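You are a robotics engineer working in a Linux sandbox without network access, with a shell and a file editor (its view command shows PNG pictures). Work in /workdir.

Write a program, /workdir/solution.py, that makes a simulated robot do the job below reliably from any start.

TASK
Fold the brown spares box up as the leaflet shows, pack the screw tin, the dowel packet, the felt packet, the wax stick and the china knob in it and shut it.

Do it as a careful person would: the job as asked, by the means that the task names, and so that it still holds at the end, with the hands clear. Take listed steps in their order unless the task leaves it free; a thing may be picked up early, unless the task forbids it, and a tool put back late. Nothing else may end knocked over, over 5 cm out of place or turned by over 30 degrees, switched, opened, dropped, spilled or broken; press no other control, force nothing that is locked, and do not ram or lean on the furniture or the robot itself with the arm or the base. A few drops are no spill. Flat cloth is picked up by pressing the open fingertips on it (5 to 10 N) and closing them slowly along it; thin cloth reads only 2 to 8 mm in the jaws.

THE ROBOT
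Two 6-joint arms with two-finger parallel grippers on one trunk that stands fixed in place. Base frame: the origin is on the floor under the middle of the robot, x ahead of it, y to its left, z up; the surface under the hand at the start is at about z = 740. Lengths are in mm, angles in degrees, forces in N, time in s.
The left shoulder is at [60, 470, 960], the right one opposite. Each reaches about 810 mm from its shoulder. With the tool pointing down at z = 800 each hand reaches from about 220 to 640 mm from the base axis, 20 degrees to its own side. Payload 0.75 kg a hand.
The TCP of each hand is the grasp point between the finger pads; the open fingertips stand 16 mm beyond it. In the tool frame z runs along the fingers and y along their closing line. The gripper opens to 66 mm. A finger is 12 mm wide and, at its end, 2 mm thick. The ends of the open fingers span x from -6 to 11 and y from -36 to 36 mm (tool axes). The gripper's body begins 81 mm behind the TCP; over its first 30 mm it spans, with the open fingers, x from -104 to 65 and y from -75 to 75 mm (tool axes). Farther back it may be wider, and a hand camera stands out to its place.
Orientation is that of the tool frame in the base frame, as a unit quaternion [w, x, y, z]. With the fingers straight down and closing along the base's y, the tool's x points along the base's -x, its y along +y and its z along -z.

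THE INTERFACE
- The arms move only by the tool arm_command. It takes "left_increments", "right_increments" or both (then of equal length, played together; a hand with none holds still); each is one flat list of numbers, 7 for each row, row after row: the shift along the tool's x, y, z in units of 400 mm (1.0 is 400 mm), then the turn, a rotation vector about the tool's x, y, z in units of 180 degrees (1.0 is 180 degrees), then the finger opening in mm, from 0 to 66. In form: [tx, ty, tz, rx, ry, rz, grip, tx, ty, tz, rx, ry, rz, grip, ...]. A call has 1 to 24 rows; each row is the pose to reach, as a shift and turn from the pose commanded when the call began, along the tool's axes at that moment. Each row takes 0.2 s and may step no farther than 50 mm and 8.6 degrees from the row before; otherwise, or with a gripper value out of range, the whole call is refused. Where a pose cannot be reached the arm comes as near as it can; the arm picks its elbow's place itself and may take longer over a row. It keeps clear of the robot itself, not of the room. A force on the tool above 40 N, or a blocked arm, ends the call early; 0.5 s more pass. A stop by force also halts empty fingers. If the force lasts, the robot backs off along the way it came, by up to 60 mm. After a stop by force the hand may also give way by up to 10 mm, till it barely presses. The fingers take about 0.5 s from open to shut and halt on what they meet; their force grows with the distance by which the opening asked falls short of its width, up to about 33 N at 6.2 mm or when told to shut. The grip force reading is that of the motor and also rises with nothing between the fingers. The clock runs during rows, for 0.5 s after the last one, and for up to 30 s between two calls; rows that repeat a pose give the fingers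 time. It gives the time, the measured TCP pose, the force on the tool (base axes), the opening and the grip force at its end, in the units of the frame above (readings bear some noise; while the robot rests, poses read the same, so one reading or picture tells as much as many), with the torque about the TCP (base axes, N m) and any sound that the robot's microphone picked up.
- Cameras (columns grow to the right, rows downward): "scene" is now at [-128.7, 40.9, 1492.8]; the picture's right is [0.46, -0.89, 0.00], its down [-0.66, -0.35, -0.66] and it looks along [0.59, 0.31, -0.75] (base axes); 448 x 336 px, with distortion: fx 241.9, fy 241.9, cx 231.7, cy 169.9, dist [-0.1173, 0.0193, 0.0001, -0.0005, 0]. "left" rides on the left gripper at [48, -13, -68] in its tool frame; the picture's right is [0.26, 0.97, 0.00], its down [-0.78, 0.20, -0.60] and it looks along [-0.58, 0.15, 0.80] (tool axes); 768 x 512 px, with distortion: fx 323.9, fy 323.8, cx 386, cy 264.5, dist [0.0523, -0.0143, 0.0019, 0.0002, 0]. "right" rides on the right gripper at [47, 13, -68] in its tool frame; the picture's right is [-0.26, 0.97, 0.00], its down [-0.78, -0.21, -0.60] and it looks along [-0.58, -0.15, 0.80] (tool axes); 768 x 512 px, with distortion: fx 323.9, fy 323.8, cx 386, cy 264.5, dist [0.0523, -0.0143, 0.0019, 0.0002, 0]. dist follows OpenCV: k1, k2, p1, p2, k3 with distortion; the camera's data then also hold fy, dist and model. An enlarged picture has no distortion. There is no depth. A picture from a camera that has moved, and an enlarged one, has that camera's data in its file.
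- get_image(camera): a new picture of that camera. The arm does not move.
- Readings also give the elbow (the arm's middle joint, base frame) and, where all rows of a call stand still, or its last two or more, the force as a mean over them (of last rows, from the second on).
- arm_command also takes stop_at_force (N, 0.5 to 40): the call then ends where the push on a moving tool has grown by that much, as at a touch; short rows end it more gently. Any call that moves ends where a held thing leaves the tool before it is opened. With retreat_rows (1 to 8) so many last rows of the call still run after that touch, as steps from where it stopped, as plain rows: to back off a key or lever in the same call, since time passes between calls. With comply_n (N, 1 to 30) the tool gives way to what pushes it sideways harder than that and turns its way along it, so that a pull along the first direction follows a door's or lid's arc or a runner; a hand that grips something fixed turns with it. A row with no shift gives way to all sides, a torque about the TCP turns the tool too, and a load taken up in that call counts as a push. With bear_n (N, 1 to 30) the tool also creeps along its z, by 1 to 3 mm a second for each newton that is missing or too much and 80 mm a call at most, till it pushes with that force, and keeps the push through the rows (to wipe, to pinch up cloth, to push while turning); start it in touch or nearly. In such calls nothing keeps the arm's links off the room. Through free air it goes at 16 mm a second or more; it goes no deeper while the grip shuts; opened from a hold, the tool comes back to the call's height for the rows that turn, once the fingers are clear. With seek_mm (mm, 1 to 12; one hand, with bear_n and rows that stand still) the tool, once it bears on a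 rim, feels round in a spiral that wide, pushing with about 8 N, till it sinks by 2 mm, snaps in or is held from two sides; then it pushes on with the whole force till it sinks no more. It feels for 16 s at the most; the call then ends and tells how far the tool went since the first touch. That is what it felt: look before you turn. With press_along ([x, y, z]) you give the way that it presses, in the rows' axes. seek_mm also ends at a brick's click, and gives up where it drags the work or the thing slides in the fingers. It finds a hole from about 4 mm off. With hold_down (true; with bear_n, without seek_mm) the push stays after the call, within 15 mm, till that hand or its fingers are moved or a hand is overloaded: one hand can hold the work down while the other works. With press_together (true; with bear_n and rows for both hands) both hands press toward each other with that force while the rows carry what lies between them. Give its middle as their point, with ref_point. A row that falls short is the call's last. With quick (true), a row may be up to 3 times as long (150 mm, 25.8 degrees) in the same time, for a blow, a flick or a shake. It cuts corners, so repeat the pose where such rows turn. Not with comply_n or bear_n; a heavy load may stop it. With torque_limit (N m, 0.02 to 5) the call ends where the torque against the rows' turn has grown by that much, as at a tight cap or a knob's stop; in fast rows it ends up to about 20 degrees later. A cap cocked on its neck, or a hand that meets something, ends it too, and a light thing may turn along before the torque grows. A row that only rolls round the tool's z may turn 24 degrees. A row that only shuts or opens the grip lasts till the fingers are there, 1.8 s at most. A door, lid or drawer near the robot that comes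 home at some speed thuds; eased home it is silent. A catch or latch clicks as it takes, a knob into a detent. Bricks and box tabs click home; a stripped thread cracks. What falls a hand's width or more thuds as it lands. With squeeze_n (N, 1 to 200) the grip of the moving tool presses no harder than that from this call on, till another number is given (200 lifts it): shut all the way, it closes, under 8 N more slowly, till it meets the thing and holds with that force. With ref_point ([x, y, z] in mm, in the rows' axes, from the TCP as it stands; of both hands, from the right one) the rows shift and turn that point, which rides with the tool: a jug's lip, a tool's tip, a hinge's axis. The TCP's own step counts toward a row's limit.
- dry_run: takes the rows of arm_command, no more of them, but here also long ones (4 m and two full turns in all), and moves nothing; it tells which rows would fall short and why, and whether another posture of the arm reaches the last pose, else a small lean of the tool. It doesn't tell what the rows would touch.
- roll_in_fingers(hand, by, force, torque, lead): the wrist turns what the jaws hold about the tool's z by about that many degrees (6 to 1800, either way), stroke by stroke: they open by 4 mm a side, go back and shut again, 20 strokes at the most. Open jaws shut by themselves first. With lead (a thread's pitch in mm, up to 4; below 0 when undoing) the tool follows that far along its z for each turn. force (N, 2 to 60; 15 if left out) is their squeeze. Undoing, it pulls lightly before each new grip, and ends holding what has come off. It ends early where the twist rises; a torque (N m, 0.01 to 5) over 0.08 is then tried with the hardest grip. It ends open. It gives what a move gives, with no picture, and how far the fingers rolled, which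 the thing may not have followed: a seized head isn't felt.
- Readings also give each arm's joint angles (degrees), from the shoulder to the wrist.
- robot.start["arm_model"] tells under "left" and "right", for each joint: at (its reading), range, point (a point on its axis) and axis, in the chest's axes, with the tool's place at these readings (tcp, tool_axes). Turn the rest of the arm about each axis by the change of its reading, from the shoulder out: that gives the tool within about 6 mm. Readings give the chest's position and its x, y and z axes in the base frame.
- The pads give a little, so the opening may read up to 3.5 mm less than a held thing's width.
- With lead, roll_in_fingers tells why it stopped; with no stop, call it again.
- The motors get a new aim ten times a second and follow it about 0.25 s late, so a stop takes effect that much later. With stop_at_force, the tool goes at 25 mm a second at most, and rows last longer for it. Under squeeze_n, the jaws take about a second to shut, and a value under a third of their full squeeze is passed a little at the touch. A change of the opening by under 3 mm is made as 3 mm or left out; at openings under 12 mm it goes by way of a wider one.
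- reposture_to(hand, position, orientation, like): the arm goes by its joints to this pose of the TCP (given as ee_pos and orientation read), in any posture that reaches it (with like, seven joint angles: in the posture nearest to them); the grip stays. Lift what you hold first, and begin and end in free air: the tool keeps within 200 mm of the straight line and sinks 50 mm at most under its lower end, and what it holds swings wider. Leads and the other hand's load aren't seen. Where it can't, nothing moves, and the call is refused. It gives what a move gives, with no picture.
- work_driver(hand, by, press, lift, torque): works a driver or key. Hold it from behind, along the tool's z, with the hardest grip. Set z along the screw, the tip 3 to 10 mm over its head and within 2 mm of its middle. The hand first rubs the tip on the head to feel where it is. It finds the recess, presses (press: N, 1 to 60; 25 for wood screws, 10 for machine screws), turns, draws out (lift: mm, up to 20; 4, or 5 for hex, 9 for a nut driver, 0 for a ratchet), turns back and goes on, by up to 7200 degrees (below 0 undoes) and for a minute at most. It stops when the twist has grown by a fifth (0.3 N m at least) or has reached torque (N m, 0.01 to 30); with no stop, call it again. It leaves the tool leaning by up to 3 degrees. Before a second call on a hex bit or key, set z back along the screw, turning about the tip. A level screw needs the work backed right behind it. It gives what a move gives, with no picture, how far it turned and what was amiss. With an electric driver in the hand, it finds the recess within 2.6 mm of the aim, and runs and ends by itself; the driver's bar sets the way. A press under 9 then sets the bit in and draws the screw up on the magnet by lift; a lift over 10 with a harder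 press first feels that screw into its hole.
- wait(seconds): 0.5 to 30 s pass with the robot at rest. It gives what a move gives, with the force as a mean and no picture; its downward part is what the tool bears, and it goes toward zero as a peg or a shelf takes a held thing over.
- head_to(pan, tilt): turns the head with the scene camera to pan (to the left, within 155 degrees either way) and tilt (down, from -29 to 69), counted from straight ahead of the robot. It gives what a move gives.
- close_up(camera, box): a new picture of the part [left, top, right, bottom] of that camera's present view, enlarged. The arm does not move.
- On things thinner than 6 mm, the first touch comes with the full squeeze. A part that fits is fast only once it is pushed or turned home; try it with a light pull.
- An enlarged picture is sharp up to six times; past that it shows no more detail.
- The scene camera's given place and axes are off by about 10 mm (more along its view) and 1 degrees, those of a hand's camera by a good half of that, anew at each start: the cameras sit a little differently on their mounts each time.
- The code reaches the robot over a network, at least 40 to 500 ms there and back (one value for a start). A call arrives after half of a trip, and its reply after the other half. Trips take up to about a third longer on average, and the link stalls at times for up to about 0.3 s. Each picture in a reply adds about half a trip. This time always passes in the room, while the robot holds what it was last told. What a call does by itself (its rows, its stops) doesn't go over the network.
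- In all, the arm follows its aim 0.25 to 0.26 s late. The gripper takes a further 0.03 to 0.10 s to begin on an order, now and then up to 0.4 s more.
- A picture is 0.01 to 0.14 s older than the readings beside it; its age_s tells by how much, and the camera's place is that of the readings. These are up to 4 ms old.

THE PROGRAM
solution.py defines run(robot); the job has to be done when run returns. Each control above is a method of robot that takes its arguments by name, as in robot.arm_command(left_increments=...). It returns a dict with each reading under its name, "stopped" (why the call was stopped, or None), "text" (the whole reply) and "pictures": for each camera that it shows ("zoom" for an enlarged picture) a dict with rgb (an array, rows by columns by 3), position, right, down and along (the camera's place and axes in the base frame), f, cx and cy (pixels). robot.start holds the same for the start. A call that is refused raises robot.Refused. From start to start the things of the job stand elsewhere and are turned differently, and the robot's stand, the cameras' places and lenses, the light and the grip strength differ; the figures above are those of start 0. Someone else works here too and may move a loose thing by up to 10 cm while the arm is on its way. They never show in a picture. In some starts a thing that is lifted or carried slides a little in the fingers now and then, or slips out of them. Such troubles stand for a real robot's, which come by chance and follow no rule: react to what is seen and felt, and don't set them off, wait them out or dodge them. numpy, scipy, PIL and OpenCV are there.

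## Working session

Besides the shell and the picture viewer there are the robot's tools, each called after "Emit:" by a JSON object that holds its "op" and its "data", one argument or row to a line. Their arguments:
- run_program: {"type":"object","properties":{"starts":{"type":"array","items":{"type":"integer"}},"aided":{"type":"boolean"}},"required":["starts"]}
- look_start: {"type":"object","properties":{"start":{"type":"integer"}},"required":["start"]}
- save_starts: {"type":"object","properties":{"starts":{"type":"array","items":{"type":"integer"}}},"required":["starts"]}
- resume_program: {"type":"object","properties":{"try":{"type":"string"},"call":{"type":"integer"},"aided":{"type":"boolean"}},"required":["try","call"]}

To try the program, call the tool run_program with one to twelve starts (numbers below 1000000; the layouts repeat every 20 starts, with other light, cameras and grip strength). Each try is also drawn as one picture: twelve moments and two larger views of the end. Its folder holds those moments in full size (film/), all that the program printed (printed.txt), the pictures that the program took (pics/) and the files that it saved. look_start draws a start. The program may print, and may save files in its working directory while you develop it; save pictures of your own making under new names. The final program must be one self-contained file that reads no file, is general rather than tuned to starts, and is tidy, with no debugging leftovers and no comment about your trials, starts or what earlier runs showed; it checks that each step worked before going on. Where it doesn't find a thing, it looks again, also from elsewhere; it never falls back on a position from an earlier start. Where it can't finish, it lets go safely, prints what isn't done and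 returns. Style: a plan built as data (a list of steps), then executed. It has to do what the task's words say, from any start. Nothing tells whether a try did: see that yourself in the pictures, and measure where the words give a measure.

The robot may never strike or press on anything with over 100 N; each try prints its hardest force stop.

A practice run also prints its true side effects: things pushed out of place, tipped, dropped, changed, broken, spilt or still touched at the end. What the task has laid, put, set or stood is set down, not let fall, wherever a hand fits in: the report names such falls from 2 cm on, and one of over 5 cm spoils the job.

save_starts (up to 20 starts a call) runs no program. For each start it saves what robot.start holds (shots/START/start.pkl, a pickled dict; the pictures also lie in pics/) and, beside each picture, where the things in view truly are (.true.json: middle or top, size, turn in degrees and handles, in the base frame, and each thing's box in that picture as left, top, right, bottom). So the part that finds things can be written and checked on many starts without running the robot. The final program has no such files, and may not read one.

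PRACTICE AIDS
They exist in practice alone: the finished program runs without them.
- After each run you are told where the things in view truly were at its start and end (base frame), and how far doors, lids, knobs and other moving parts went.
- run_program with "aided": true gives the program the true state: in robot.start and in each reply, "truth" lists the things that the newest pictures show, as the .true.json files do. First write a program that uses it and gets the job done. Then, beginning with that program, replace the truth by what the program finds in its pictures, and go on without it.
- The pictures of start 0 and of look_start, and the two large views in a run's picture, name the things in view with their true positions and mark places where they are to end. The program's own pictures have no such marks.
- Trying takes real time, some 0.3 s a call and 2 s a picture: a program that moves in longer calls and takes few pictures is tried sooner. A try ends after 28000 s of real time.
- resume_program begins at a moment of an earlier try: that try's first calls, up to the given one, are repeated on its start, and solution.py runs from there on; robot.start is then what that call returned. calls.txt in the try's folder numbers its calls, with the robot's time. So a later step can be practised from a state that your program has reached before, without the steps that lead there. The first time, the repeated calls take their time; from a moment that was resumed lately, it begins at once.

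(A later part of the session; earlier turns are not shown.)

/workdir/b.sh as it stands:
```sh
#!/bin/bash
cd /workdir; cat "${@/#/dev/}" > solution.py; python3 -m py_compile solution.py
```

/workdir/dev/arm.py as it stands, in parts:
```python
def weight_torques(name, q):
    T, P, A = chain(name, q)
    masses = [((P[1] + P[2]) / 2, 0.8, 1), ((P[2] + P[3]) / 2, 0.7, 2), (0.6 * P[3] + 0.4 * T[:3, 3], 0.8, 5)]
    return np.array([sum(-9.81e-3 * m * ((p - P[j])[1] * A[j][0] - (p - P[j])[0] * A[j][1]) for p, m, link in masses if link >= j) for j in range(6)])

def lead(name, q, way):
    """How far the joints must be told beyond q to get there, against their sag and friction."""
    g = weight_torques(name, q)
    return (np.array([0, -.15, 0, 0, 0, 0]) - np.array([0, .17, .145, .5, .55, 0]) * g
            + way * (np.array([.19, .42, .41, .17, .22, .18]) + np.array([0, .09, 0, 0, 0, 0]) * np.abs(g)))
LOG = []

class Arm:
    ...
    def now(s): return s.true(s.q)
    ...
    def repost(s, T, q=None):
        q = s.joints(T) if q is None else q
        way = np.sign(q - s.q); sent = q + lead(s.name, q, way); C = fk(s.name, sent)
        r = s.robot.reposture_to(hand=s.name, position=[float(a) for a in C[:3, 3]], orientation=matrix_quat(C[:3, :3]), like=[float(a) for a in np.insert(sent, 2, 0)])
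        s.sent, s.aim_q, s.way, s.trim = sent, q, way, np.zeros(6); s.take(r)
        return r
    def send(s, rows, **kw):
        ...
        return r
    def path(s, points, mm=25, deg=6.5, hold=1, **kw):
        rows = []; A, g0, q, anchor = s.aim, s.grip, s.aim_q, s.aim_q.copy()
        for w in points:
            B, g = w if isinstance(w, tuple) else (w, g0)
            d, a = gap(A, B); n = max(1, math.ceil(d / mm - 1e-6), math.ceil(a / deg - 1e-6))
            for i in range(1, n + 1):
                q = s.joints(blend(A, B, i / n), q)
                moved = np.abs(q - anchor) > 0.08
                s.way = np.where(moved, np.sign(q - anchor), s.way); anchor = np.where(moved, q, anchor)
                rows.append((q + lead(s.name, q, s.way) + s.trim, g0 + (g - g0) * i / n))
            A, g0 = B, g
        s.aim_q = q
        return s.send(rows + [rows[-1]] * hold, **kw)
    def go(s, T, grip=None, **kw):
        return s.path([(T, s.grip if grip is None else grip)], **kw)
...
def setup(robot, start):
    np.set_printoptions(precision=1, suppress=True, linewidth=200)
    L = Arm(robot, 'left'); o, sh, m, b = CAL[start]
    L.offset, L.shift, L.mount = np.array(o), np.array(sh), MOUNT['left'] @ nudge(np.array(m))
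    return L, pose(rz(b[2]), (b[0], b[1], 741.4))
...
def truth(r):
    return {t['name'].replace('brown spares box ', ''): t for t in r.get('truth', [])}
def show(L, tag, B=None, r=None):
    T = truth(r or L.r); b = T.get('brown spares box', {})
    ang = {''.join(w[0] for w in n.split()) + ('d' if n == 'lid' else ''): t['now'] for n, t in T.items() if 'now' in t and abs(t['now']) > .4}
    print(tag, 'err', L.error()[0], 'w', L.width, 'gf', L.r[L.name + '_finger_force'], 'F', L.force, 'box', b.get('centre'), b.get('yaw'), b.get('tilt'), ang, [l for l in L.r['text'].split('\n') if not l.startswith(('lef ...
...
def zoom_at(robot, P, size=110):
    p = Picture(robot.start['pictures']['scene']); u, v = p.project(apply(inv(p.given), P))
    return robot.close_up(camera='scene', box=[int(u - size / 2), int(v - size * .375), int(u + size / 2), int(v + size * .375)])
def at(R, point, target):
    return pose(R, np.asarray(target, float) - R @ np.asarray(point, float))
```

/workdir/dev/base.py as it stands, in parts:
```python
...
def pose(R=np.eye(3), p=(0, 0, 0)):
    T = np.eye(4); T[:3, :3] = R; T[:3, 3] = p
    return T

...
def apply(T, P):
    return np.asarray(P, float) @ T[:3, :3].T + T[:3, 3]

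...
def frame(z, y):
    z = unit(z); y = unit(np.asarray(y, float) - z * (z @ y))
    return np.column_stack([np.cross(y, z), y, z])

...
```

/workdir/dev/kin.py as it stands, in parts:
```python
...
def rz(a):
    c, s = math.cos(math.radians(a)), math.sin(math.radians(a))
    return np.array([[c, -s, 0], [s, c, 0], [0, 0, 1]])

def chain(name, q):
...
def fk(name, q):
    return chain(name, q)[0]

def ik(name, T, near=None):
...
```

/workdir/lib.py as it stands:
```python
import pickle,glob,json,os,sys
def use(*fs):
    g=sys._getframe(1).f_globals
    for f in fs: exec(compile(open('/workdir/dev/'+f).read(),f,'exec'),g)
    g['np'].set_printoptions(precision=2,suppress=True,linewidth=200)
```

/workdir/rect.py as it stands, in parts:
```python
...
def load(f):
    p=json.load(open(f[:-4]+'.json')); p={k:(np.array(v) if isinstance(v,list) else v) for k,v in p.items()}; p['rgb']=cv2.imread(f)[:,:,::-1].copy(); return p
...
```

```bash
cd /workdir && cat > t7.py <<'EOF'
from lib import *; use('base.py','kin.py')
q0,out=pickle.load(open(sys.argv[1],'rb'))
for b,qr,q,F,M in out:
    T,P,A=chain('left',q); tau=np.cross(A,T[:3,3]-P)@F/1000+A@M
    print('%4.1f|'%(b-q0)[0],' '.join('%5.2f'%a for a in q-q0),'|',' '.join('%4.1f'%a for a in tau[:3]),'%5.2f'%tau[4],'|',*F)
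EOF
python3 t7.py runs/017_start1/log.pkl
```

```text
 0.0|  0.12  0.28  0.13 -0.05 -0.09 -0.02 | -0.3  0.1  0.2  0.04 | -0.5 0.8 -0.3
 0.2|  0.11  0.39  0.17  0.05  0.23 -0.02 | -0.2 -0.3  0.3  0.25 | -1.5 0.9 1.3
 0.4|  0.26  0.48  0.44  0.07  0.22  0.68 | -0.1 -0.4 -0.5 -0.09 | 1.0 0.2 1.1
 0.6|  0.53  0.68  0.65  0.35  0.12  0.68 |  0.0 -0.5 -0.6 -0.28 | 1.0 -0.1 0.6
 0.8|  0.53  0.97  0.79  0.96  0.55  0.68 | -0.2 -0.3 -0.2 -0.07 | -0.1 0.6 0.7
 1.0|  0.67  1.11  0.97  1.17  0.62  0.68 | -0.5 -0.5 -0.5 -0.14 | 0.9 1.4 1.2
 1.2|  1.12  1.29  1.26  1.15  0.62  1.28 | -0.2 -0.9 -0.7 -0.20 | 0.7 0.5 1.9
 1.4|  1.17  1.49  1.47  1.57  0.93  1.08 | -0.1 -0.8 -0.5 -0.12 | 0.2 0.3 1.8
 1.6|  1.42  1.68  1.54  1.45  1.12  1.58 | -0.3 -0.3 -0.5 -0.25 | 1.0 0.5 0.3
 1.8|  1.57  2.20  1.58  1.57  1.63  1.68 | -0.2 -0.7 -0.4 -0.06 | 0.0 0.4 1.8
 2.0|  1.73  2.35  1.74  1.86  1.63  1.68 | -0.0 -0.4 -0.4 -0.07 | 0.4 0.0 1.1
 1.8|  1.86  2.38  1.77  1.67  1.83  1.78 | -0.0 -0.2  0.0  0.12 | -0.2 0.2 0.8
 1.6|  1.73  2.38  1.76  1.76  1.82  1.58 | -0.0  0.4  0.9  0.38 | -1.9 0.4 -0.3
 1.4|  1.55  2.38  1.74  1.36  1.82  1.48 |  0.1  0.4  0.5  0.21 | -0.7 -0.1 -0.7
 1.2|  1.32  2.40  1.69  1.35  1.14  1.08 |  0.0  0.1  0.2  0.20 | -0.5 0.0 0.3
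 1.0|  1.06  2.38  1.68  1.27  1.14  0.88 |  0.1  0.6  0.7  0.20 | -1.2 -0.2 -1.3
 0.8|  0.94  2.38  1.46  0.96  1.13  0.88 |  0.3  0.9  1.1  0.40 | -1.7 -0.6 -1.7
 0.6|  0.64  2.36  1.15  0.86  0.93  0.48 |  0.2  0.8  0.9  0.32 | -1.4 -0.2 -1.5
 0.4|  0.51  2.38  0.85  0.65  0.82  0.48 |  0.1  1.0  0.7  0.05 | -0.5 -0.1 -2.7
 0.2|  0.36  2.17  0.85  0.57  0.33  0.38 |  0.2  0.6  0.2 -0.03 | 0.2 -0.7 -1.6
 0.0|  0.21  2.09  0.67  0.05  0.03 -0.12 |  0.0  0.5  0.2 -0.01 | 0.3 -0.1 -1.4
-0.2| -0.04  1.79  0.59  0.07 -0.26 -0.32 |  0.2  0.7  0.2 -0.05 | 0.6 -0.6 -2.1
-0.4| -0.18  1.55  0.45 -0.05 -0.47 -0.42 | -0.2  0.7  0.4  0.02 | 0.1 0.3 -1.8
-0.6| -0.36  1.50 -0.01 -0.64 -0.46 -0.52 |  0.1  0.6  0.5  0.14 | -0.4 -0.3 -1.4
-0.8| -0.57  1.29 -0.16 -0.55 -0.59 -0.92 |  0.0  0.8  0.8  0.22 | -0.9 0.0 -1.8
-1.0| -0.97  1.08 -0.34 -0.75 -0.77 -1.12 | -0.1  0.4  0.2  0.05 | 0.2 0.2 -1.0
-1.2| -0.96  0.76 -0.36 -1.04 -0.98 -0.92 |  0.4  0.5  0.5  0.24 | -0.7 -1.0 -0.9
-1.4| -1.14  0.42 -0.59 -1.23 -1.46 -1.32 |  0.4  0.8  0.4  0.06 | 0.0 -1.0 -1.9
-1.6| -1.32  0.36 -0.85 -1.73 -1.57 -1.32 | -0.4  1.1  0.6  0.09 | 0.4 0.9 -2.6
-1.8| -1.48  0.21 -1.02 -1.85 -1.77 -1.52 |  0.3  0.5  0.5  0.18 | -0.5 -0.8 -1.0
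-2.0| -1.81  0.00 -1.33 -1.82 -1.77 -1.82 |  0.2  0.6  0.5  0.13 | -0.3 -0.3 -1.3
-1.8| -1.84 -0.03 -1.43 -1.83 -1.76 -1.82 |  0.0  0.9  0.6  0.00 | -0.2 0.0 -2.5
-1.6| -1.81 -0.09 -1.41 -1.66 -1.77 -1.82 | -0.0 -0.2 -1.0 -0.51 | 2.8 -0.3 -0.3
-1.4| -1.46 -0.10 -1.42 -1.64 -1.67 -1.32 | -0.3  0.3 -0.1 -0.23 | 0.9 0.7 -1.4
-1.2| -1.35 -0.11 -1.31 -1.44 -1.36 -1.22 | -0.2  0.2 -0.4 -0.40 | 1.5 0.3 -1.3
-1.0| -1.24 -0.11 -1.33 -0.94 -0.97 -1.22 |  0.0 -0.1 -0.1 -0.10 | 0.1 -0.1 0.0
-0.8| -0.87 -0.13 -0.95 -0.95 -0.88 -0.82 | -0.1 -0.4 -1.0 -0.50 | 2.2 0.0 0.2
-0.6| -0.66 -0.14 -0.55 -0.64 -0.87 -0.82 |  0.2 -0.0 -0.6 -0.41 | 1.7 -0.7 -0.7
-0.4| -0.65 -0.13 -0.45 -0.34 -0.57 -0.82 |  0.0 -0.3  0.2  0.10 | -1.1 0.2 0.8
-0.2| -0.48 -0.16 -0.26 -0.15 -0.47 -0.72 | -0.2 -0.4 -0.8 -0.43 | 1.7 0.2 0.3
 0.0| -0.16  0.07  0.16 -0.04 -0.47 -0.32 | -0.1 -0.2 -0.2 -0.10 | 0.2 0.2 0.3
 2.0|  1.93  2.16  2.05  1.76  1.63  2.18 |  0.0 -0.4 -0.5 -0.15 | 0.7 -0.3 0.7
-2.0| -1.62 -0.11 -1.03 -1.93 -2.17 -1.52 |  0.5  1.1  1.0  0.23 | -1.1 -1.0 -2.5
 2.0|  1.93  1.88  2.28  2.15  1.54  1.78 |  0.2 -0.7 -0.5 -0.13 | 0.3 -0.6 1.5
-2.0| -1.85 -0.23 -1.26 -1.94 -1.68 -1.82 |  0.3  0.8  0.7  0.23 | -0.6 -0.8 -1.6
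 0.0| -0.22  0.43 -0.31 -0.23 -0.07 -0.42 |  0.2 -0.5 -0.3 -0.04 | -0.1 -0.7 1.2
 0.0| -0.23  0.46 -0.23 -0.13 -0.06 -0.42 | -0.1 -0.2 -0.2 -0.10 | 0.1 0.1 0.3
 0.0| -0.18  0.48 -0.20 -0.15 -0.05 -0.42 |  0.0 -0.2 -0.5 -0.26 | 1.1 -0.2 -0.1
 2.0|  1.94  2.18  2.16  2.16  1.62  1.78 | -0.1 -0.0  0.2  0.09 | -0.6 0.4 0.3
-2.0| -1.83 -0.22 -1.05 -2.03 -1.98 -1.72 |  0.2  0.7  0.8  0.28 | -1.2 -0.4 -1.2
 2.0|  1.76  2.09  1.88  1.97  1.74  1.88 | -0.3 -0.3 -0.4 -0.18 | 0.9 0.7 0.3
-2.0| -1.68 -0.18 -1.33 -2.05 -1.78 -1.42 |  0.3  1.3  1.3  0.35 | -1.5 -0.8 -2.9
 0.0| -0.08  0.27  0.04 -0.05 -0.38  0.18 |  0.5 -0.4 -0.3 -0.07 | -0.1 -1.4 0.8
 0.0| -0.07  0.33  0.07 -0.04 -0.38  0.18 | -0.3 -0.2  0.1  0.07 | -0.6 0.9 0.7
 0.0| -0.06  0.32  0.15 -0.04 -0.39  0.18 | -0.3 -0.4 -0.2 -0.04 | 0.0 0.8 1.0
```

```bash
cd /workdir && cat > dev/e1.py <<'EOF'
def run(robot):
    L,B=setup(robot,1)
    R=frame(-Z,X)
    def raw(d,n=1,**kw):
        T=fk('left',L.sent); rows=[]
        for i in range(n):
            rows.append((ik('left',pose(T[:3,:3],T[:3,3]+np.array(d)*(i+1)/n),L.sent),0))
        L.send(rows+[rows[-1]]*2,**kw)
        print(d,L.now[:3,3]+L.now[:3,2]*16,L.force,truth(L.r).get('brown spares box',{}).get('centre'))
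    for p in ((330,190,740),(450,380,743)):
        L.repost(at(R,(3.3,0,16),np.array(p)+Z*60)); L.go(at(R,(3.3,0,16),np.array(p)+Z*2),grip=0)
        for i in range(12):
            raw((0,0,-1.5))
            if L.force[2]>14: break
        for i in range(3): raw((0,8,0),3)
        for i in range(3): raw((0,-8,0),3)
        for i in range(5): raw((0,0,3))
        raw((0,0,40),2)
EOF
./b.sh base.py kin.py vis.py box.py arm.py e1.py
```

```text
(no output)
```

Emit:
{"op": "run_program", "data": {
  "starts": [1],
  "aided": true
}}

```text
start 1: the program ran to its end; ended at 49 s after 34 calls; force stops 0; side effects: none; picture: runs/018_start1/film.png
truly, at the start (base frame, mm): brown spares box middle [451.0, 396.0, 741.0], turned 6.0 degrees; screw tin middle [453.0, 96.0, 753.0], turned -96.0 degrees; brown spares box inside top [451.0, 397.0, 743.0], turned 6.0 degrees; dowel packet middle [359.0, 80.0, 753.0], turned -90.0 degrees; felt packet middle [442.0, 12.0, 752.0], turned -104.0 degrees; wax stick middle [347.0, -35.0, 752.0], turned -101.0 degrees; china knob middle [437.0, -66.0, 756.0], turned -96.0 degrees; flat grey tray middle [399.0, 18.0, 745.0], turned -96.0 degrees; brown spares box inner wall middle [469.0, 226.0, 741.0], turned to -0.0 degrees (shut 90.0, open 0.0); brown spares box left front ear middle [339.0, 276.0, 741.0], turned to -0.0 degrees (shut 90.0, open 0.0); brown spares box wall top middle [466.0, 256.0, 741.0], turned to -0.0 degrees (shut 90.0, open 0.0); brown spares box left side middle [328.0, 383.0, 741.0], turned to 0.0 degrees (shut 90.0, open 0.0); brown spares box front wall middle [463.0, 287.0, 741.0], turned to -0.0 degrees (shut 90.0, open 0.0); brown spares box left back ear middle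 [317.0, 490.0, 741.0], turned to 0.0 degrees (shut 90.0, open 0.0)
truly, at the end (base frame, mm): brown spares box middle [452.0, 400.0, 742.0], turned 6.0 degrees; screw tin middle [453.0, 96.0, 753.0], turned -96.0 degrees; brown spares box inside top [452.0, 401.0, 743.0], turned 6.0 degrees; dowel packet middle [359.0, 80.0, 753.0], turned -90.0 degrees; felt packet middle [442.0, 12.0, 752.0], turned -104.0 degrees; wax stick middle [347.0, -35.0, 752.0], turned -101.0 degrees; china knob middle [437.0, -66.0, 756.0], turned -96.0 degrees; brown spares box front wall middle [463.0, 291.0, 742.0], turned to 0.0 degrees (shut 90.0, open 0.0); brown spares box left side middle [329.0, 387.0, 742.0], turned to 0.0 degrees (shut 90.0, open 0.0); brown spares box wall top middle [466.0, 260.0, 742.0], turned to -0.0 degrees (shut 90.0, open 0.0); brown spares box back wall middle [442.0, 508.0, 742.0], turned to -0.0 degrees (shut 90.0, open 0.0); brown spares box right side middle [576.0, 412.0, 742.0], turned to 0.0 degrees (shut 90.0, open 0.0); brown spares box left front ear middle [339.0, 280.0, 742.0], turned to 0.0 degrees (shut 90.0, open 0.0); brown spares box inner wall middle [469.0, 230.0, 742.0], turned to -0.0 degrees (shut 90.0, open 0.0); brown spares box right front ear middle [586.0, 305.0, 742.0], turned to 0.0 degrees (shut 90.0, open 0.0); brown spares box left back ear middle [318.0, 495.0, 742.0], turned to 0.0 degrees (shut 90.0, open 0.0)
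truly, parts that move: brown spares box inner wall turns from 90 (shut) to 0 (open) degrees: -0 at the start, -0 to -0 on the way, -0 at the end; brown spares box left front ear turns from 90 (shut) to 0 (open) degrees: -0 at the start, -0 to -0 on the way, 0 at the end; brown spares box wall top turns from 90 (shut) to 0 (open) degrees: -0 at the start, -0 to -0 on the way, -0 at the end; brown spares box left side turns from 90 (shut) to 0 (open) degrees: 0 at the start, 0 to 0 on the way, 0 at the end; brown spares box front wall turns from 90 (shut) to 0 (open) degrees: -0 at the start, -0 to -0 on the way, 0 at the end; brown spares box left back ear turns from 90 (shut) to 0 (open) degrees: 0 at the start, 0 to 0 on the way, 0 at the end; brown spares box right front ear turns from 90 (shut) to 0 (open) degrees: -0 at the start, -0 to -0 on the way, 0 at the end; brown spares box right side turns from 90 (shut) to 0 (open) degrees: 0 at the start, 0 to 0 on the way, 0 at the end
(0, 0, -1.5) [328.8 186.3 739.9] [0.4 0.  1.5] [451.0, 396.0, 741.0]
(0, 0, -1.5) [328.6 186.3 739.7] [0.2 2.  9.8] [451.0, 396.0, 741.0]
(0, 0, -1.5) [328.7 186.2 739.7] [-1.3  3.1 16.5] [451.0, 396.0, 741.0]
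(0, 8, 0) [328.8 186.4 739.8] [-0.4 -5.  12.2] [451.0, 396.0, 741.0]
(0, 8, 0) [328.1 190.3 740.1] [ 1.6 -9.3  9.2] [451.0, 396.0, 741.0]
(0, 8, 0) [328.2 196.4 740.3] [  0.9 -11.5  10. ] [451.0, 396.0, 741.0]
(0, -8, 0) [327.9 197.9 740. ] [-2.2 -2.1  5.4] [451.0, 396.0, 741.0]
(0, -8, 0) [328.  198.  739.9] [-5.1  6.6 12.8] [451.0, 396.0, 741.0]
(0, -8, 0) [328.1 197.8 739.9] [-8.6 16.7 20.2] [451.0, 396.0, 741.0]
(0, 0, 3) [328.7 195.1 739.7] [-2.3  8.9  8.9] [451.0, 396.0, 741.0]
(0, 0, 3) [325.7 191.5 739.9] [-1.3  1.8  0.7] [451.0, 396.0, 741.0]
(0, 0, 3) [325.7 190.8 739.9] [-0.5  1.6 -0.8] [451.0, 396.0, 741.0]
(0, 0, 3) [324.5 191.9 740.2] [-0.8  1.1 -0.8] [451.0, 396.0, 741.0]
(0, 0, 3) [323.8 192.3 740.4] [ 0.4  0.9 -1.3] [451.0, 396.0, 741.0]
(0, 0, 40) [322.7 194.  777. ] [-0.6  0.4 -1.7] [451.0, 396.0, 741.0]
(0, 0, -1.5) [449.6 377.1 743.1] [ 1.7 -0.5  5.7] [451.0, 396.0, 741.0]
(0, 0, -1.5) [449.7 377.1 743.1] [-0.2 -1.1 11.1] [451.0, 396.0, 741.0]
(0, 0, -1.5) [449.9 377.  743.1] [-2.5  0.9 14.2] [451.0, 396.0, 741.0]
(0, 8, 0) [449.9 377.1 743. ] [-1.8 -5.6 15.4] [451.0, 396.0, 741.0]
(0, 8, 0) [452.1 383.9 743.1] [ 0.9 -6.1 14.8] [454.0, 402.0, 741.0]
(0, 8, 0) [452.8 393.6 743.2] [ 2.3 -6.8 12.6] [455.0, 411.0, 741.0]
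(0, -8, 0) [452.7 393.6 743.1] [0.2 0.6 9.8] [455.0, 411.0, 741.0]
(0, -8, 0) [452.4 392.1 743.2] [-2.1  4.2 10. ] [455.0, 409.0, 741.0]
(0, -8, 0) [450.9 383.6 743.1] [-2.6  3.9  9.6] [453.0, 402.0, 741.0]
(0, 0, 3) [449.9 381.4 743.2] [-1.1  3.1  4.4] [453.0, 400.0, 741.0]
(0, 0, 3) [447.5 379.  743.1] [-1.8  0.1 -0.3] [452.0, 400.0, 742.0]
(0, 0, 3) [446.1 379.1 742.9] [-0.9 -0.5 -0.2] [452.0, 400.0, 742.0]
(0, 0, 3) [445.  379.4 743.2] [ 0.1  0.2 -1.4] [452.0, 400.0, 742.0]
(0, 0, 3) [443.3 379.7 743.3] [ 0.6 -0.1 -0.6] [452.0, 400.0, 742.0]
(0, 0, 40) [441.4 380.4 778.7] [-0.5  0.3 -2.5] [452.0, 400.0, 742.0]
```

```bash
cd /workdir && head -22 runs/018_start1/printed.txt
```

```text
(0, 0, -1.5) [328.8 186.3 739.9] [0.4 0.  1.5] [451.0, 396.0, 741.0]
(0, 0, -1.5) [328.6 186.3 739.7] [0.2 2.  9.8] [451.0, 396.0, 741.0]
(0, 0, -1.5) [328.7 186.2 739.7] [-1.3  3.1 16.5] [451.0, 396.0, 741.0]
(0, 8, 0) [328.8 186.4 739.8] [-0.4 -5.  12.2] [451.0, 396.0, 741.0]
(0, 8, 0) [328.1 190.3 740.1] [ 1.6 -9.3  9.2] [451.0, 396.0, 741.0]
(0, 8, 0) [328.2 196.4 740.3] [  0.9 -11.5  10. ] [451.0, 396.0, 741.0]
(0, -8, 0) [327.9 197.9 740. ] [-2.2 -2.1  5.4] [451.0, 396.0, 741.0]
(0, -8, 0) [328.  198.  739.9] [-5.1  6.6 12.8] [451.0, 396.0, 741.0]
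(0, -8, 0) [328.1 197.8 739.9] [-8.6 16.7 20.2] [451.0, 396.0, 741.0]
(0, 0, 3) [328.7 195.1 739.7] [-2.3  8.9  8.9] [451.0, 396.0, 741.0]
(0, 0, 3) [325.7 191.5 739.9] [-1.3  1.8  0.7] [451.0, 396.0, 741.0]
(0, 0, 3) [325.7 190.8 739.9] [-0.5  1.6 -0.8] [451.0, 396.0, 741.0]
(0, 0, 3) [324.5 191.9 740.2] [-0.8  1.1 -0.8] [451.0, 396.0, 741.0]
(0, 0, 3) [323.8 192.3 740.4] [ 0.4  0.9 -1.3] [451.0, 396.0, 741.0]
(0, 0, 40) [322.7 194.  777. ] [-0.6  0.4 -1.7] [451.0, 396.0, 741.0]
(0, 0, -1.5) [449.6 377.1 743.1] [ 1.7 -0.5  5.7] [451.0, 396.0, 741.0]
(0, 0, -1.5) [449.7 377.1 743.1] [-0.2 -1.1 11.1] [451.0, 396.0, 741.0]
(0, 0, -1.5) [449.9 377.  743.1] [-2.5  0.9 14.2] [451.0, 396.0, 741.0]
(0, 8, 0) [449.9 377.1 743. ] [-1.8 -5.6 15.4] [451.0, 396.0, 741.0]
(0, 8, 0) [452.1 383.9 743.1] [ 0.9 -6.1 14.8] [454.0, 402.0, 741.0]
(0, 8, 0) [452.8 393.6 743.2] [ 2.3 -6.8 12.6] [455.0, 411.0, 741.0]
(0, -8, 0) [452.7 393.6 743.1] [0.2 0.6 9.8] [455.0, 411.0, 741.0]
```

```bash
cd /workdir && cat > dev/e1.py <<'EOF'
def run(robot):
    import pickle
    L,B=setup(robot,1); rng=np.random.default_rng(0)
    for p,R in (((330,190,740),frame(-Z,X)),((560,170,740),frame(-Z+.3*X,-Y)),((300,700,740),frame(-Z+.3*Y,Y))):
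        L.repost(at(R,(3.3,0,16),np.array(p)+Z*60)); L.go(at(R,(3.3,0,16),np.array(p)+Z*2),grip=0); L.go(at(R,(3.3,0,16),np.array(p)-Z*3),grip=0)
        s0=L.sent.copy()
        for i in range(30):
            d=rng.uniform(-1,1,6)*[.6,.5,.5,1.2,1.2,1]
            L.send([(s0+d,0)]*3)
        L.go(at(R,(3.3,0,16),np.array(p)+Z*120))
    pickle.dump(LOG,open('log.pkl','wb'))
EOF
./b.sh base.py kin.py vis.py box.py arm.py e1.py
cat > t8.py <<'EOF'
from lib import *; use('base.py','kin.py','vis.py','arm.py')
G=pickle.load(open(sys.argv[1],'rb'))
sent,q,way,aim,F,M=[np.array([g[k] for g in G]) for k in range(6)]
e=np.array([s-a-lead('left',a,0) for s,a in zip(sent,q)]); tau=[]
for a,f,m in zip(q,F,M):
    T,P,A=chain('left',a); tau.append(-(np.cross(A,T[:3,3]-P)@f/1000+A@m))
tau=np.array(tau)
im=np.full((600,1200,3),255,np.uint8)
for j in range(6):
    ox,oy=200+400*(j%3),150+300*(j//3); sx=190/abs(e[:,j]).max(); sy=140/abs(tau[:,j]).max()
    cv2.line(im,(ox-190,oy),(ox+190,oy),(0,0,0)); cv2.line(im,(ox,oy-140),(ox,oy+140),(0,0,0))
    cv2.putText(im,'j%d e %.2f tau %.2f'%(j,190/sx,140/sy),(ox-190,oy-125),0,.5,(0,0,0))
    for i,(a,b) in enumerate(zip(e[:,j],tau[:,j])): cv2.circle(im,(int(ox+a*sx),int(oy-b*sy)),2,[(255,0,0),(0,160,0),(0,0,255)][min(2,i//33)],-1)
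cv2.imwrite('v/m.png',im)
EOF
```

```text
(no output)
```

Emit:
{"op": "run_program", "data": {
  "starts": [1],
  "aided": true
}}

```text
start 1: the program ran to its end; ended at 133 s after 102 calls; force stops 0; side effects: none; picture: runs/019_start1/film.png
truly, at the start (base frame, mm): brown spares box middle [451.0, 396.0, 741.0], turned 6.0 degrees; screw tin middle [453.0, 96.0, 753.0], turned -96.0 degrees; brown spares box inside top [451.0, 397.0, 743.0], turned 6.0 degrees; dowel packet middle [359.0, 80.0, 753.0], turned -90.0 degrees; felt packet middle [442.0, 12.0, 752.0], turned -104.0 degrees; wax stick middle [347.0, -35.0, 752.0], turned -101.0 degrees; china knob middle [437.0, -66.0, 756.0], turned -96.0 degrees; flat grey tray middle [399.0, 18.0, 745.0], turned -96.0 degrees; brown spares box inner wall middle [469.0, 226.0, 741.0], turned to -0.0 degrees (shut 90.0, open 0.0); brown spares box left front ear middle [339.0, 276.0, 741.0], turned to -0.0 degrees (shut 90.0, open 0.0); brown spares box wall top middle [466.0, 256.0, 741.0], turned to -0.0 degrees (shut 90.0, open 0.0); brown spares box left side middle [328.0, 383.0, 741.0], turned to 0.0 degrees (shut 90.0, open 0.0); brown spares box front wall middle [463.0, 287.0, 741.0], turned to -0.0 degrees (shut 90.0, open 0.0); brown spares box left back ear middle [317.0, 490.0, 741.0], turned to 0.0 degrees (shut 90.0, open 0.0)
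truly, at the end (base frame, mm): brown spares box middle [451.0, 396.0, 741.0], turned 6.0 degrees; screw tin middle [453.0, 96.0, 753.0], turned -96.0 degrees; brown spares box inside top [451.0, 397.0, 743.0], turned 6.0 degrees; dowel packet middle [359.0, 80.0, 753.0], turned -90.0 degrees; felt packet middle [442.0, 12.0, 752.0], turned -104.0 degrees; wax stick middle [347.0, -35.0, 752.0], turned -101.0 degrees; china knob middle [437.0, -66.0, 756.0], turned -96.0 degrees; brown spares box left lid wing middle [316.0, 599.0, 741.0], turned to 0.0 degrees (shut 90.0, open 0.0); brown spares box lid flap middle [419.0, 707.0, 741.0], turned to 0.0 degrees (shut 90.0, open 0.0); brown spares box lid middle [429.0, 608.0, 741.0], turned to 0.0 degrees (shut 90.0, open 0.0); brown spares box left back ear middle [317.0, 490.0, 741.0], turned to 0.0 degrees (shut 90.0, open 0.0); flat grey tray middle [399.0, 18.0, 745.0], turned -96.0 degrees; brown spares box back wall middle [440.0, 504.0, 741.0], turned to -0.0 degrees (shut 90.0, open 0.0); brown spares box right lid wing middle [541.0, 623.0, 741.0], turned to 0.0 degrees (shut 90.0, open 0.0); brown spares box left side middle [328.0, 383.0, 741.0], turned to 0.0 degrees (shut 90.0, open 0.0); brown spares box right back ear middle [564.0, 515.0, 741.0], turned to 0.0 degrees (shut 90.0, open 0.0)
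truly, parts that move: brown spares box inner wall turns from 90 (shut) to 0 (open) degrees: -0 at the start, -0 to -0 on the way, -0 at the end; brown spares box left front ear turns from 90 (shut) to 0 (open) degrees: -0 at the start, -0 to -0 on the way, -0 at the end; brown spares box wall top turns from 90 (shut) to 0 (open) degrees: -0 at the start, -0 to -0 on the way, -0 at the end; brown spares box left side turns from 90 (shut) to 0 (open) degrees: 0 at the start, 0 to 0 on the way, 0 at the end; brown spares box front wall turns from 90 (shut) to 0 (open) degrees: -0 at the start, -0 to -0 on the way, -0 at the end; brown spares box left back ear turns from 90 (shut) to 0 (open) degrees: 0 at the start, 0 to 0 on the way, 0 at the end; brown spares box right front ear turns from 90 (shut) to 0 (open) degrees: -0 at the start, -0 to -0 on the way, -0 at the end; brown spares box right side turns from 90 (shut) to 0 (open) degrees: 0 at the start, 0 to 0 on the way, 0 at the end
```

```bash
cd /workdir && python3 t8.py runs/019_start1/log.pkl && echo ok
```

```text
ok
```

View /workdir/v/m.png

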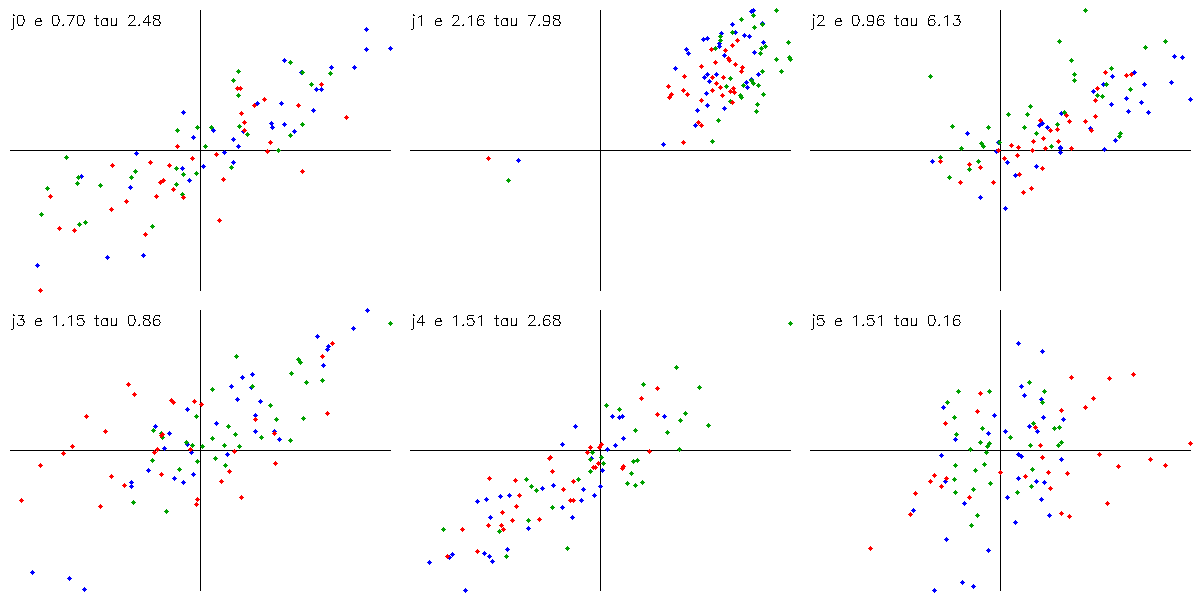

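```bash
cd /workdir && python3 - <<'EOF'
s=open('dev/arm.py').read()
a=s.index('def lead('); b=s.index('LOG = []')
s=s[:a]+'''def lead(name, q, way, push=None):
    """How far the joints must be told beyond q to get there, against their sag and play, and to push with a force."""
    g = weight_torques(name, q)
    drag = np.array([.2, .6, .5, .1, .15, .03]); torque = drag * way
    if push is not None:
        T, P, A = chain(name, q); torque = torque + np.cross(A, T[:3, 3] - P) @ push / 1000
    side = np.clip(torque / drag, -1, 1)
    return (np.array([0, -.15, 0, 0, 0, 0]) - np.array([0, .17, .145, .5, .55, 0]) * g
            + side * (np.array([.19, .42, .41, .17, .22, .18]) + np.array([0, .09, 0, 0, 0, 0]) * np.abs(g))
            + (torque - drag * side) / np.array([3.5, 6.5, 6.5, .9, 1.8, .5]))
'''+s[b:]
s=s.replace("def path(s, points, mm=25, deg=6.5, hold=1, **kw):","def path(s, points, mm=25, deg=6.5, hold=1, push=None, **kw):")
s=s.replace("lead(s.name, q, s.way) + s.trim","lead(s.name, q, s.way, push) + s.trim")
open('dev/arm.py','w').write(s)
EOF
cat > dev/e1.py <<'EOF'
def run(robot):
    L,B=setup(robot,1)
    o=-X; h=np.array([-96.4,0,0.0]); Lf=55.3
    def P(b,d,dz,lean0,g=None,up=0,w=None):
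        tip=h-o*d+Z*1.5
        edge=h+Lf*(o*math.cos(math.radians(b))+Z*math.sin(math.radians(b)))
        v=edge+Z*1.5-tip; a=math.degrees(math.atan2(v[2],v@o))+lean0; w=np.linalg.norm(v) if w is None else w
        R=frame(-Z*math.cos(math.radians(a))+o*math.sin(math.radians(a)),o)
        return B@at(R,(3.3,-w/2,16),tip+Z*(dz+up)),(w if g is None else g)
    L.repost(P(0,8,0,0,up=60)[0])
    d,dz,l0=8,0,-2.3
    L.path([P(0,d,dz,l0,up=10,w=66)])
    L.path([P(0,d,dz,l0,w=66)],mm=3); show(L,f'down')
    L.path([P(0,d,dz,l0,w=66)],push=-Z*12); show(L,f'down')
    L.path([P(0,d,dz,l0,g=0)],hold=4,squeeze_n=6,push=-Z*12); show(L,'pinch')
    for b,sq in ((3,6),(6,10),(10,14),(14,18),(18,20),(22,20),(26,20),(30,20),(35,20),(40,20),(50,18),(60,15)):
        L.path([P(b,d,dz,l0,g=0)],deg=2,hold=0,push=-Z*18,squeeze_n=sq); show(L,f'b{b}')
        if L.width<40: break
    zoom_at(robot,apply(B,h),80)
    if L.width>40: L.path([P(b,d,dz,l0,g=66,up=3)],hold=3); show(L,'open')
    L.path([P(b,d,dz,l0,g=L.grip,up=60)],hold=3); show(L,'up')
EOF
./b.sh base.py kin.py vis.py box.py arm.py e1.py
```

```text
(no output)
```

Emit:
{"op": "run_program", "data": {
  "starts": [1],
  "aided": true
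}}

```text
start 1: the program ran to its end; ended at 15 s after 11 calls; force stops 0; side effects: none; picture: runs/020_start1/film.png
truly, at the start (base frame, mm): brown spares box middle [451.0, 396.0, 741.0], turned 6.0 degrees; screw tin middle [453.0, 96.0, 753.0], turned -96.0 degrees; brown spares box inside top [451.0, 397.0, 743.0], turned 6.0 degrees; dowel packet middle [359.0, 80.0, 753.0], turned -90.0 degrees; felt packet middle [442.0, 12.0, 752.0], turned -104.0 degrees; wax stick middle [347.0, -35.0, 752.0], turned -101.0 degrees; china knob middle [437.0, -66.0, 756.0], turned -96.0 degrees; flat grey tray middle [399.0, 18.0, 745.0], turned -96.0 degrees; brown spares box inner wall middle [469.0, 226.0, 741.0], turned to -0.0 degrees (shut 90.0, open 0.0); brown spares box left front ear middle [339.0, 276.0, 741.0], turned to -0.0 degrees (shut 90.0, open 0.0); brown spares box wall top middle [466.0, 256.0, 741.0], turned to -0.0 degrees (shut 90.0, open 0.0); brown spares box left side middle [328.0, 383.0, 741.0], turned to 0.0 degrees (shut 90.0, open 0.0); brown spares box front wall middle [463.0, 287.0, 741.0], turned to -0.0 degrees (shut 90.0, open 0.0); brown spares box left back ear middle [317.0, 490.0, 741.0], turned to 0.0 degrees (shut 90.0, open 0.0)
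truly, at the end (base frame, mm): brown spares box middle [443.0, 396.0, 742.0], turned 6.0 degrees; screw tin middle [453.0, 96.0, 753.0], turned -96.0 degrees; brown spares box inside top [443.0, 398.0, 743.0], turned 6.0 degrees; dowel packet middle [359.0, 80.0, 753.0], turned -90.0 degrees; felt packet middle [442.0, 12.0, 752.0], turned -104.0 degrees; wax stick middle [347.0, -35.0, 752.0], turned -101.0 degrees; china knob middle [437.0, -66.0, 756.0], turned -96.0 degrees; brown spares box left side middle [320.0, 384.0, 742.0], turned to 0.0 degrees (shut 90.0, open 0.0); brown spares box left back ear middle [309.0, 491.0, 742.0], turned to 0.1 degrees (shut 90.0, open 0.0); brown spares box left front ear middle [331.0, 277.0, 742.0], turned to 0.0 degrees (shut 90.0, open 0.0); brown spares box back wall middle [433.0, 505.0, 742.0], turned to -0.0 degrees (shut 90.0, open 0.0); brown spares box front wall middle [454.0, 287.0, 741.0], turned to 0.0 degrees (shut 90.0, open 0.0); brown spares box wall top middle [457.0, 257.0, 741.0], turned to 0.0 degrees (shut 90.0, open 0.0); brown spares box inner wall middle [460.0, 226.0, 742.0], turned to 0.0 degrees (shut 90.0, open 0.0); brown spares box left lid wing middle [309.0, 600.0, 742.0], turned to 0.0 degrees (shut 90.0, open 0.0); brown spares box right side middle [567.0, 408.0, 742.0], turned to -0.0 degrees (shut 90.0, open 0.0)
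truly, parts that move: brown spares box inner wall turns from 90 (shut) to 0 (open) degrees: -0 at the start, -0 to -0 on the way, 0 at the end; brown spares box left front ear turns from 90 (shut) to 0 (open) degrees: -0 at the start, -0 to -0 on the way, 0 at the end; brown spares box wall top turns from 90 (shut) to 0 (open) degrees: -0 at the start, -0 to -0 on the way, 0 at the end; brown spares box left side turns from 90 (shut) to 0 (open) degrees: 0 at the start, 0 to 8.4 on the way, 0 at the end; brown spares box front wall turns from 90 (shut) to 0 (open) degrees: -0 at the start, -0 to -0 on the way, 0 at the end; brown spares box left back ear turns from 90 (shut) to 0 (open) degrees: 0 at the start, 0 to 0.1 on the way, 0.1 at the end; brown spares box back wall turns from 90 (shut) to 0 (open) degrees: -0 at the start, -0 to -0 on the way, -0 at the end; brown spares box left lid wing turns from 90 (shut) to 0 (open) degrees: 0 at the start, 0 to 0 on the way, 0 at the end
down err [-0.5 -0.7  0.3] w 65.6 gf 0.0 F [-1.7  2.   9. ] box [452.0, 395.0, 741.0] 6.0 0 {} 
down err [-0.4 -0.5  0.1] w 65.6 gf 0.0 F [-1.9 -0.6 16.8] box [452.0, 395.0, 741.0] 6.0 0 {} 
pinch err [-1.1 -0.7  0.1] w 62.2 gf 6.1 F [-1.2 -2.4 14.3] box [451.0, 395.0, 741.0] 6.0 0 {} 
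b3 err [-1.1 -0.6  0.2] w 62.2 gf 6.3 F [ 0.2 -1.2 12.7] box [451.0, 395.0, 741.0] 6.0 0 {'ls': 2.6} 
b6 err [-1.1 -0.5  0.3] w 61.9 gf 8.7 F [-1.2 -2.5 13.1] box [451.0, 395.0, 741.0] 6.0 0 {'ls': 5.9} 
b10 err [-2.6 -0.4 -0. ] w 55.8 gf 8.4 F [-4.1 -3.  15.6] box [452.0, 396.0, 741.0] 6.0 0 {'ls': 8.4} 
b14 err [-3.   2.1 -3.3] w 16.7 gf 0.1 F [ 0.9 -0.7  4.1] box [445.0, 396.0, 742.0] 6.0 0 {} 
up err [ 1.3  2.  -0.3] w 0.0 gf 17.3 F [-0.8  0.6 -2.2] box [443.0, 396.0, 742.0] 6.0 0 {}
```

```bash
cd /workdir && python3 - <<'EOF'
s=open('dev/e1.py').read()
s=s.replace("((3,6),(6,10),(10,14),(14,18),(18,20),(22,20),(26,20),(30,20),(35,20),(40,20),(50,18),(60,15))","((3,6),(6,10),(9,10),(11,10),(13,10),(15,10),(18,10),(22,10),(26,10),(30,10),(35,10),(40,10),(50,10),(60,10))").replace("push=-Z*18","push=-Z*24")
open('dev/e1.py','w').write(s)
EOF
./b.sh base.py kin.py vis.py box.py arm.py e1.py
```

```text
(no output)
```

Emit:
{"op": "run_program", "data": {
  "starts": [1],
  "aided": true
}}

```text
start 1: the program ran to its end; ended at 30 s after 22 calls; force stops 0; side effects: none; picture: runs/021_start1/film.png
truly, at the start (base frame, mm): brown spares box middle [451.0, 396.0, 741.0], turned 6.0 degrees; screw tin middle [453.0, 96.0, 753.0], turned -96.0 degrees; brown spares box inside top [451.0, 397.0, 743.0], turned 6.0 degrees; dowel packet middle [359.0, 80.0, 753.0], turned -90.0 degrees; felt packet middle [442.0, 12.0, 752.0], turned -104.0 degrees; wax stick middle [347.0, -35.0, 752.0], turned -101.0 degrees; china knob middle [437.0, -66.0, 756.0], turned -96.0 degrees; flat grey tray middle [399.0, 18.0, 745.0], turned -96.0 degrees; brown spares box inner wall middle [469.0, 226.0, 741.0], turned to -0.0 degrees (shut 90.0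, open 0.0); brown spares box left front ear middle [339.0, 276.0, 741.0], turned to -0.0 degrees (shut 90.0, open 0.0); brown spares box wall top middle [466.0, 256.0, 741.0], turned to -0.0 degrees (shut 90.0, open 0.0); brown spares box left side middle [328.0, 383.0, 741.0], turned to 0.0 degrees (shut 90.0, open 0.0); brown spares box front wall middle [463.0, 287.0, 741.0], turned to -0.0 degrees (shut 90.0, open 0.0); brown spares box left back ear middle [317.0, 490.0, 741.0], turned to 0.0 degrees (shut 90.0, open 0.0)
truly, at the end (base frame, mm): brown spares box middle [459.0, 397.0, 742.0], turned 6.0 degrees; screw tin middle [453.0, 96.0, 753.0], turned -96.0 degrees; brown spares box inside top [459.0, 398.0, 743.0], turned 6.0 degrees; dowel packet middle [359.0, 80.0, 753.0], turned -90.0 degrees; felt packet middle [442.0, 12.0, 752.0], turned -104.0 degrees; wax stick middle [347.0, -35.0, 752.0], turned -101.0 degrees; china knob middle [437.0, -66.0, 756.0], turned -96.0 degrees; brown spares box left side middle [338.0, 384.0, 752.0], turned to 22.6 degrees (shut 90.0, open 0.0); brown spares box left back ear middle [327.0, 491.0, 752.0], turned to -0.1 degrees (shut 90.0, open 0.0); brown spares box left front ear middle [350.0, 277.0, 752.0], turned to -0.1 degrees (shut 90.0, open 0.0); brown spares box back wall middle [448.0, 505.0, 742.0], turned to -0.1 degrees (shut 90.0, open 0.0); brown spares box front wall middle [471.0, 288.0, 742.0], turned to 0.9 degrees (shut 90.0, open 0.0); brown spares box wall top middle [474.0, 257.0, 742.0], turned to 0.1 degrees (shut 90.0, open 0.0); brown spares box inner wall middle [478.0, 227.0, 743.0], turned to 0.1 degrees (shut 90.0, open 0.0); brown spares box left lid wing middle [324.0, 600.0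, 742.0], turned to 0.0 degrees (shut 90.0, open 0.0); brown spares box right side middle [583.0, 410.0, 742.0], turned to 0.0 degrees (shut 90.0, open 0.0)
truly, parts that move: brown spares box inner wall turns from 90 (shut) to 0 (open) degrees: -0 at the start, -0 to 0.1 on the way, 0.1 at the end; brown spares box left front ear turns from 90 (shut) to 0 (open) degrees: -0 at the start, -0.1 to -0 on the way, -0.1 at the end; brown spares box wall top turns from 90 (shut) to 0 (open) degrees: -0 at the start, -0 to 0.1 on the way, 0.1 at the end; brown spares box left side turns from 90 (shut) to 0 (open) degrees: 0 at the start, 0 to 53.7 on the way, 22.6 at the end; brown spares box front wall turns from 90 (shut) to 0 (open) degrees: -0 at the start, -0 to 0.9 on the way, 0.9 at the end; brown spares box left back ear turns from 90 (shut) to 0 (open) degrees: 0 at the start, -0.1 to 0 on the way, -0.1 at the end; brown spares box back wall turns from 90 (shut) to 0 (open) degrees: -0 at the start, -0.4 to -0 on the way, -0.1 at the end; brown spares box left lid wing turns from 90 (shut) to 0 (open) degrees: 0 at the start, 0 to 0 on the way, 0 at the end
down err [-0.1 -0.3  0.3] w 65.6 gf 0.0 F [-1.2  0.   5.2] box [452.0, 396.0, 741.0] 6.0 0 {} 
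down err [-0.2 -0.1  0.2] w 65.6 gf 0.0 F [ 1.1  0.4 17.3] box [452.0, 396.0, 741.0] 6.0 0 {} 
pinch err [-1.3  0.5  0.1] w 61.5 gf 4.5 F [-0.3 -3.4 10.7] box [451.0, 396.0, 741.0] 6.0 0 {} 
b3 err [-1.3  0.4  0.3] w 61.5 gf 4.3 F [ 0.1  0.3 15.1] box [451.0, 396.0, 741.0] 6.0 0 {'ls': 2.8} 
b6 err [-1.2  0.7  0.3] w 60.9 gf 10.9 F [-3.2 -1.2 18.9] box [451.0, 396.0, 741.0] 6.0 0 {'ls': 6.0} 
b9 err [-1.4  0.6 -0.1] w 60.9 gf 10.6 F [-1.  -0.7 16.2] box [451.0, 396.0, 741.0] 6.0 0 {'ls': 8.4} 
b11 err [-1.3  0.6  0.1] w 60.9 gf 10.3 F [-2.8 -1.9 17.3] box [451.0, 396.0, 741.0] 6.0 0 {'ls': 10.5} 
b13 err [-1.3  0.6  0. ] w 60.9 gf 10.3 F [-4.3 -0.1 20.1] box [451.0, 396.0, 741.0] 6.0 0 {'ls': 12.7} 
b15 err [-1.   0.5  0.2] w 60.5 gf 9.9 F [-5.5 -0.5 20.4] box [451.0, 396.0, 741.0] 6.0 0 {'ls': 14.7} 
b18 err [-0.9  0.7 -0. ] w 60.5 gf 9.2 F [-4.9 -1.3 21. ] box [451.0, 396.0, 741.0] 6.0 0 {'ls': 17.3} 
b22 err [-0.9  0.4 -0.1] w 60.2 gf 8.5 F [-3.8 -1.8 19.7] box [451.0, 396.0, 741.0] 6.0 0 {'ls': 21.1} 
b26 err [-0.9  0.7 -0. ] w 59.8 gf 10.5 F [-4.  -1.1 19.9] box [451.0, 396.0, 741.0] 6.0 0 {'ls': 25.6} 
b30 err [-1.   0.6 -0.3] w 59.5 gf 10.0 F [-3.5 -0.7 21.4] box [451.0, 396.0, 741.0] 6.0 0 {'ls': 29.0} 
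b35 err [-3.4  0.3 -1. ] w 54.7 gf 8.6 F [-6.7 -0.9 21.4] box [451.0, 396.0, 741.0] 6.0 0 {'ls': 32.4} 
b40 err [-3.6  0.3 -1.2] w 54.7 gf 8.6 F [-8.7 -1.1 22.2] box [451.0, 396.0, 741.0] 6.0 0 {'ls': 36.6} 
b50 err [-5.5  0.2 -1.7] w 52.0 gf 10.7 F [-10.4  -1.6  23.7] box [452.0, 396.0, 741.0] 6.0 0 {'ls': 44.8} 
b60 err [-5.9 -0.  -1.8] w 51.7 gf 10.3 F [-10.9  -0.2  25.9] box [452.0, 396.0, 741.0] 6.0 0 {'ls': 53.6} 
open err [-5.1 -0.2  0.6] w 65.6 gf 0.0 F [-1.6  0.4 -1.7] box [456.0, 396.0, 742.0] 6.0 0 {'ls': 23.0} 
up err [-0.4 -0.2 -0. ] w 66.0 gf 0.0 F [ 3.1 -0.4 -1.5] box [459.0, 397.0, 742.0] 6.0 0 {'ls': 22.6, 'fw': 0.9}
```

```bash
cd /workdir && cat > dev/e1.py <<'EOF'
def cs(a): return math.cos(math.radians(a)), math.sin(math.radians(a))
def boxpose(r):
    T=truth(r); b=T['brown spares box']; ys=[]
    return pose(rz(b['yaw']),(*b['centre'][:2],741.4))
def run(robot):
    L,B=setup(robot,1)
    o=-X; h=np.array([-96.4,0,0.0]); Lf=55.3
    def P(b,a,d,up=0,w=None,g=None):
        p=np.array([-d,1.5]); cb,sb=cs(b); E=Lf*np.array([cb,sb])+1.5*np.array([sb,-cb])
        if a is None: v=E-p; a=math.degrees(math.atan2(v[1],v[0]))+.6
        ca,sa=cs(a); et=(E-p)@[-sa,ca]
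        if w is None: w=max(3,(E-p)@[ca,sa]-.098*max(et,0))
        R=frame(-Z*ca+o*sa,o)
        return B@at(R,(3.3,-w/2,16),h-o*d+Z*(1.5+up)),(w if g is None else g)
    L.repost(P(0,None,8,up=60)[0])
    L.path([P(0,None,8,up=10,w=66)])
    L.path([P(0,None,8,w=66)],mm=3)
    L.path([P(0,None,8,g=0)],hold=4,squeeze_n=6,push=-Z*12); show(L,'pinch')
    L.path([P(b,None,8,g=0) for b in (2,4)],hold=0,push=-Z*24,squeeze_n=6)
    L.path([P(b,None,8,g=0) for b in range(7,26,3)],hold=0,push=-Z*24,squeeze_n=9); show(L,'25')
    L.path([P(b,None,8,g=0) for b in range(28,56,3)],hold=0,push=-Z*16,squeeze_n=6); show(L,'55')
    for b,a in ((60,35),(65,25),(70,15),(80,5),(90,0)):
        L.path([P(b,a,3,g=0)],deg=3,hold=0,push=-Z*12,squeeze_n=12); show(L,f'b{b} {P(b,a,3)[1]:.0f}')
    zoom_at(robot,apply(B,h),80)
    L.path([P(90,0,1.5,w=w,up=1) for w in (10,20,30,40,50,60)],hold=3,squeeze_n=200); show(L,'open')
    for top,wait in ((110,0),(130,0),(130,10)):
        B=boxpose(L.r); b0=truth(L.r)['left side']['now']
        L.path([P(b0,0,2,w=60)],push=-Z*10)
        L.path([P(b,0,2) for b in np.linspace(b0,90,8)],push=-Z*10); show(L,'90')
        L.path([P(90+a,a,1,w=3,up=1,g=0) for a in np.linspace(0,top-90,8)],push=-Z*4,squeeze_n=15); show(L,top)
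        if wait: L.r=robot.wait(seconds=wait); show(L,top)
        zoom_at(robot,apply(B,h),100)
        L.path([P(90,a,1.5,w=w,up=1) for a,w in zip(np.linspace(top-90,0,8),np.linspace(10,60,8))],hold=3,squeeze_n=200); show(L,'open')
    L.path([P(90,0,1.5,w=60,up=90)],hold=3); show(L,'up')
    L.r=robot.wait(seconds=20); show(L,'wait')
EOF
./b.sh base.py kin.py vis.py box.py arm.py e1.py
```

```text
(no output)
```

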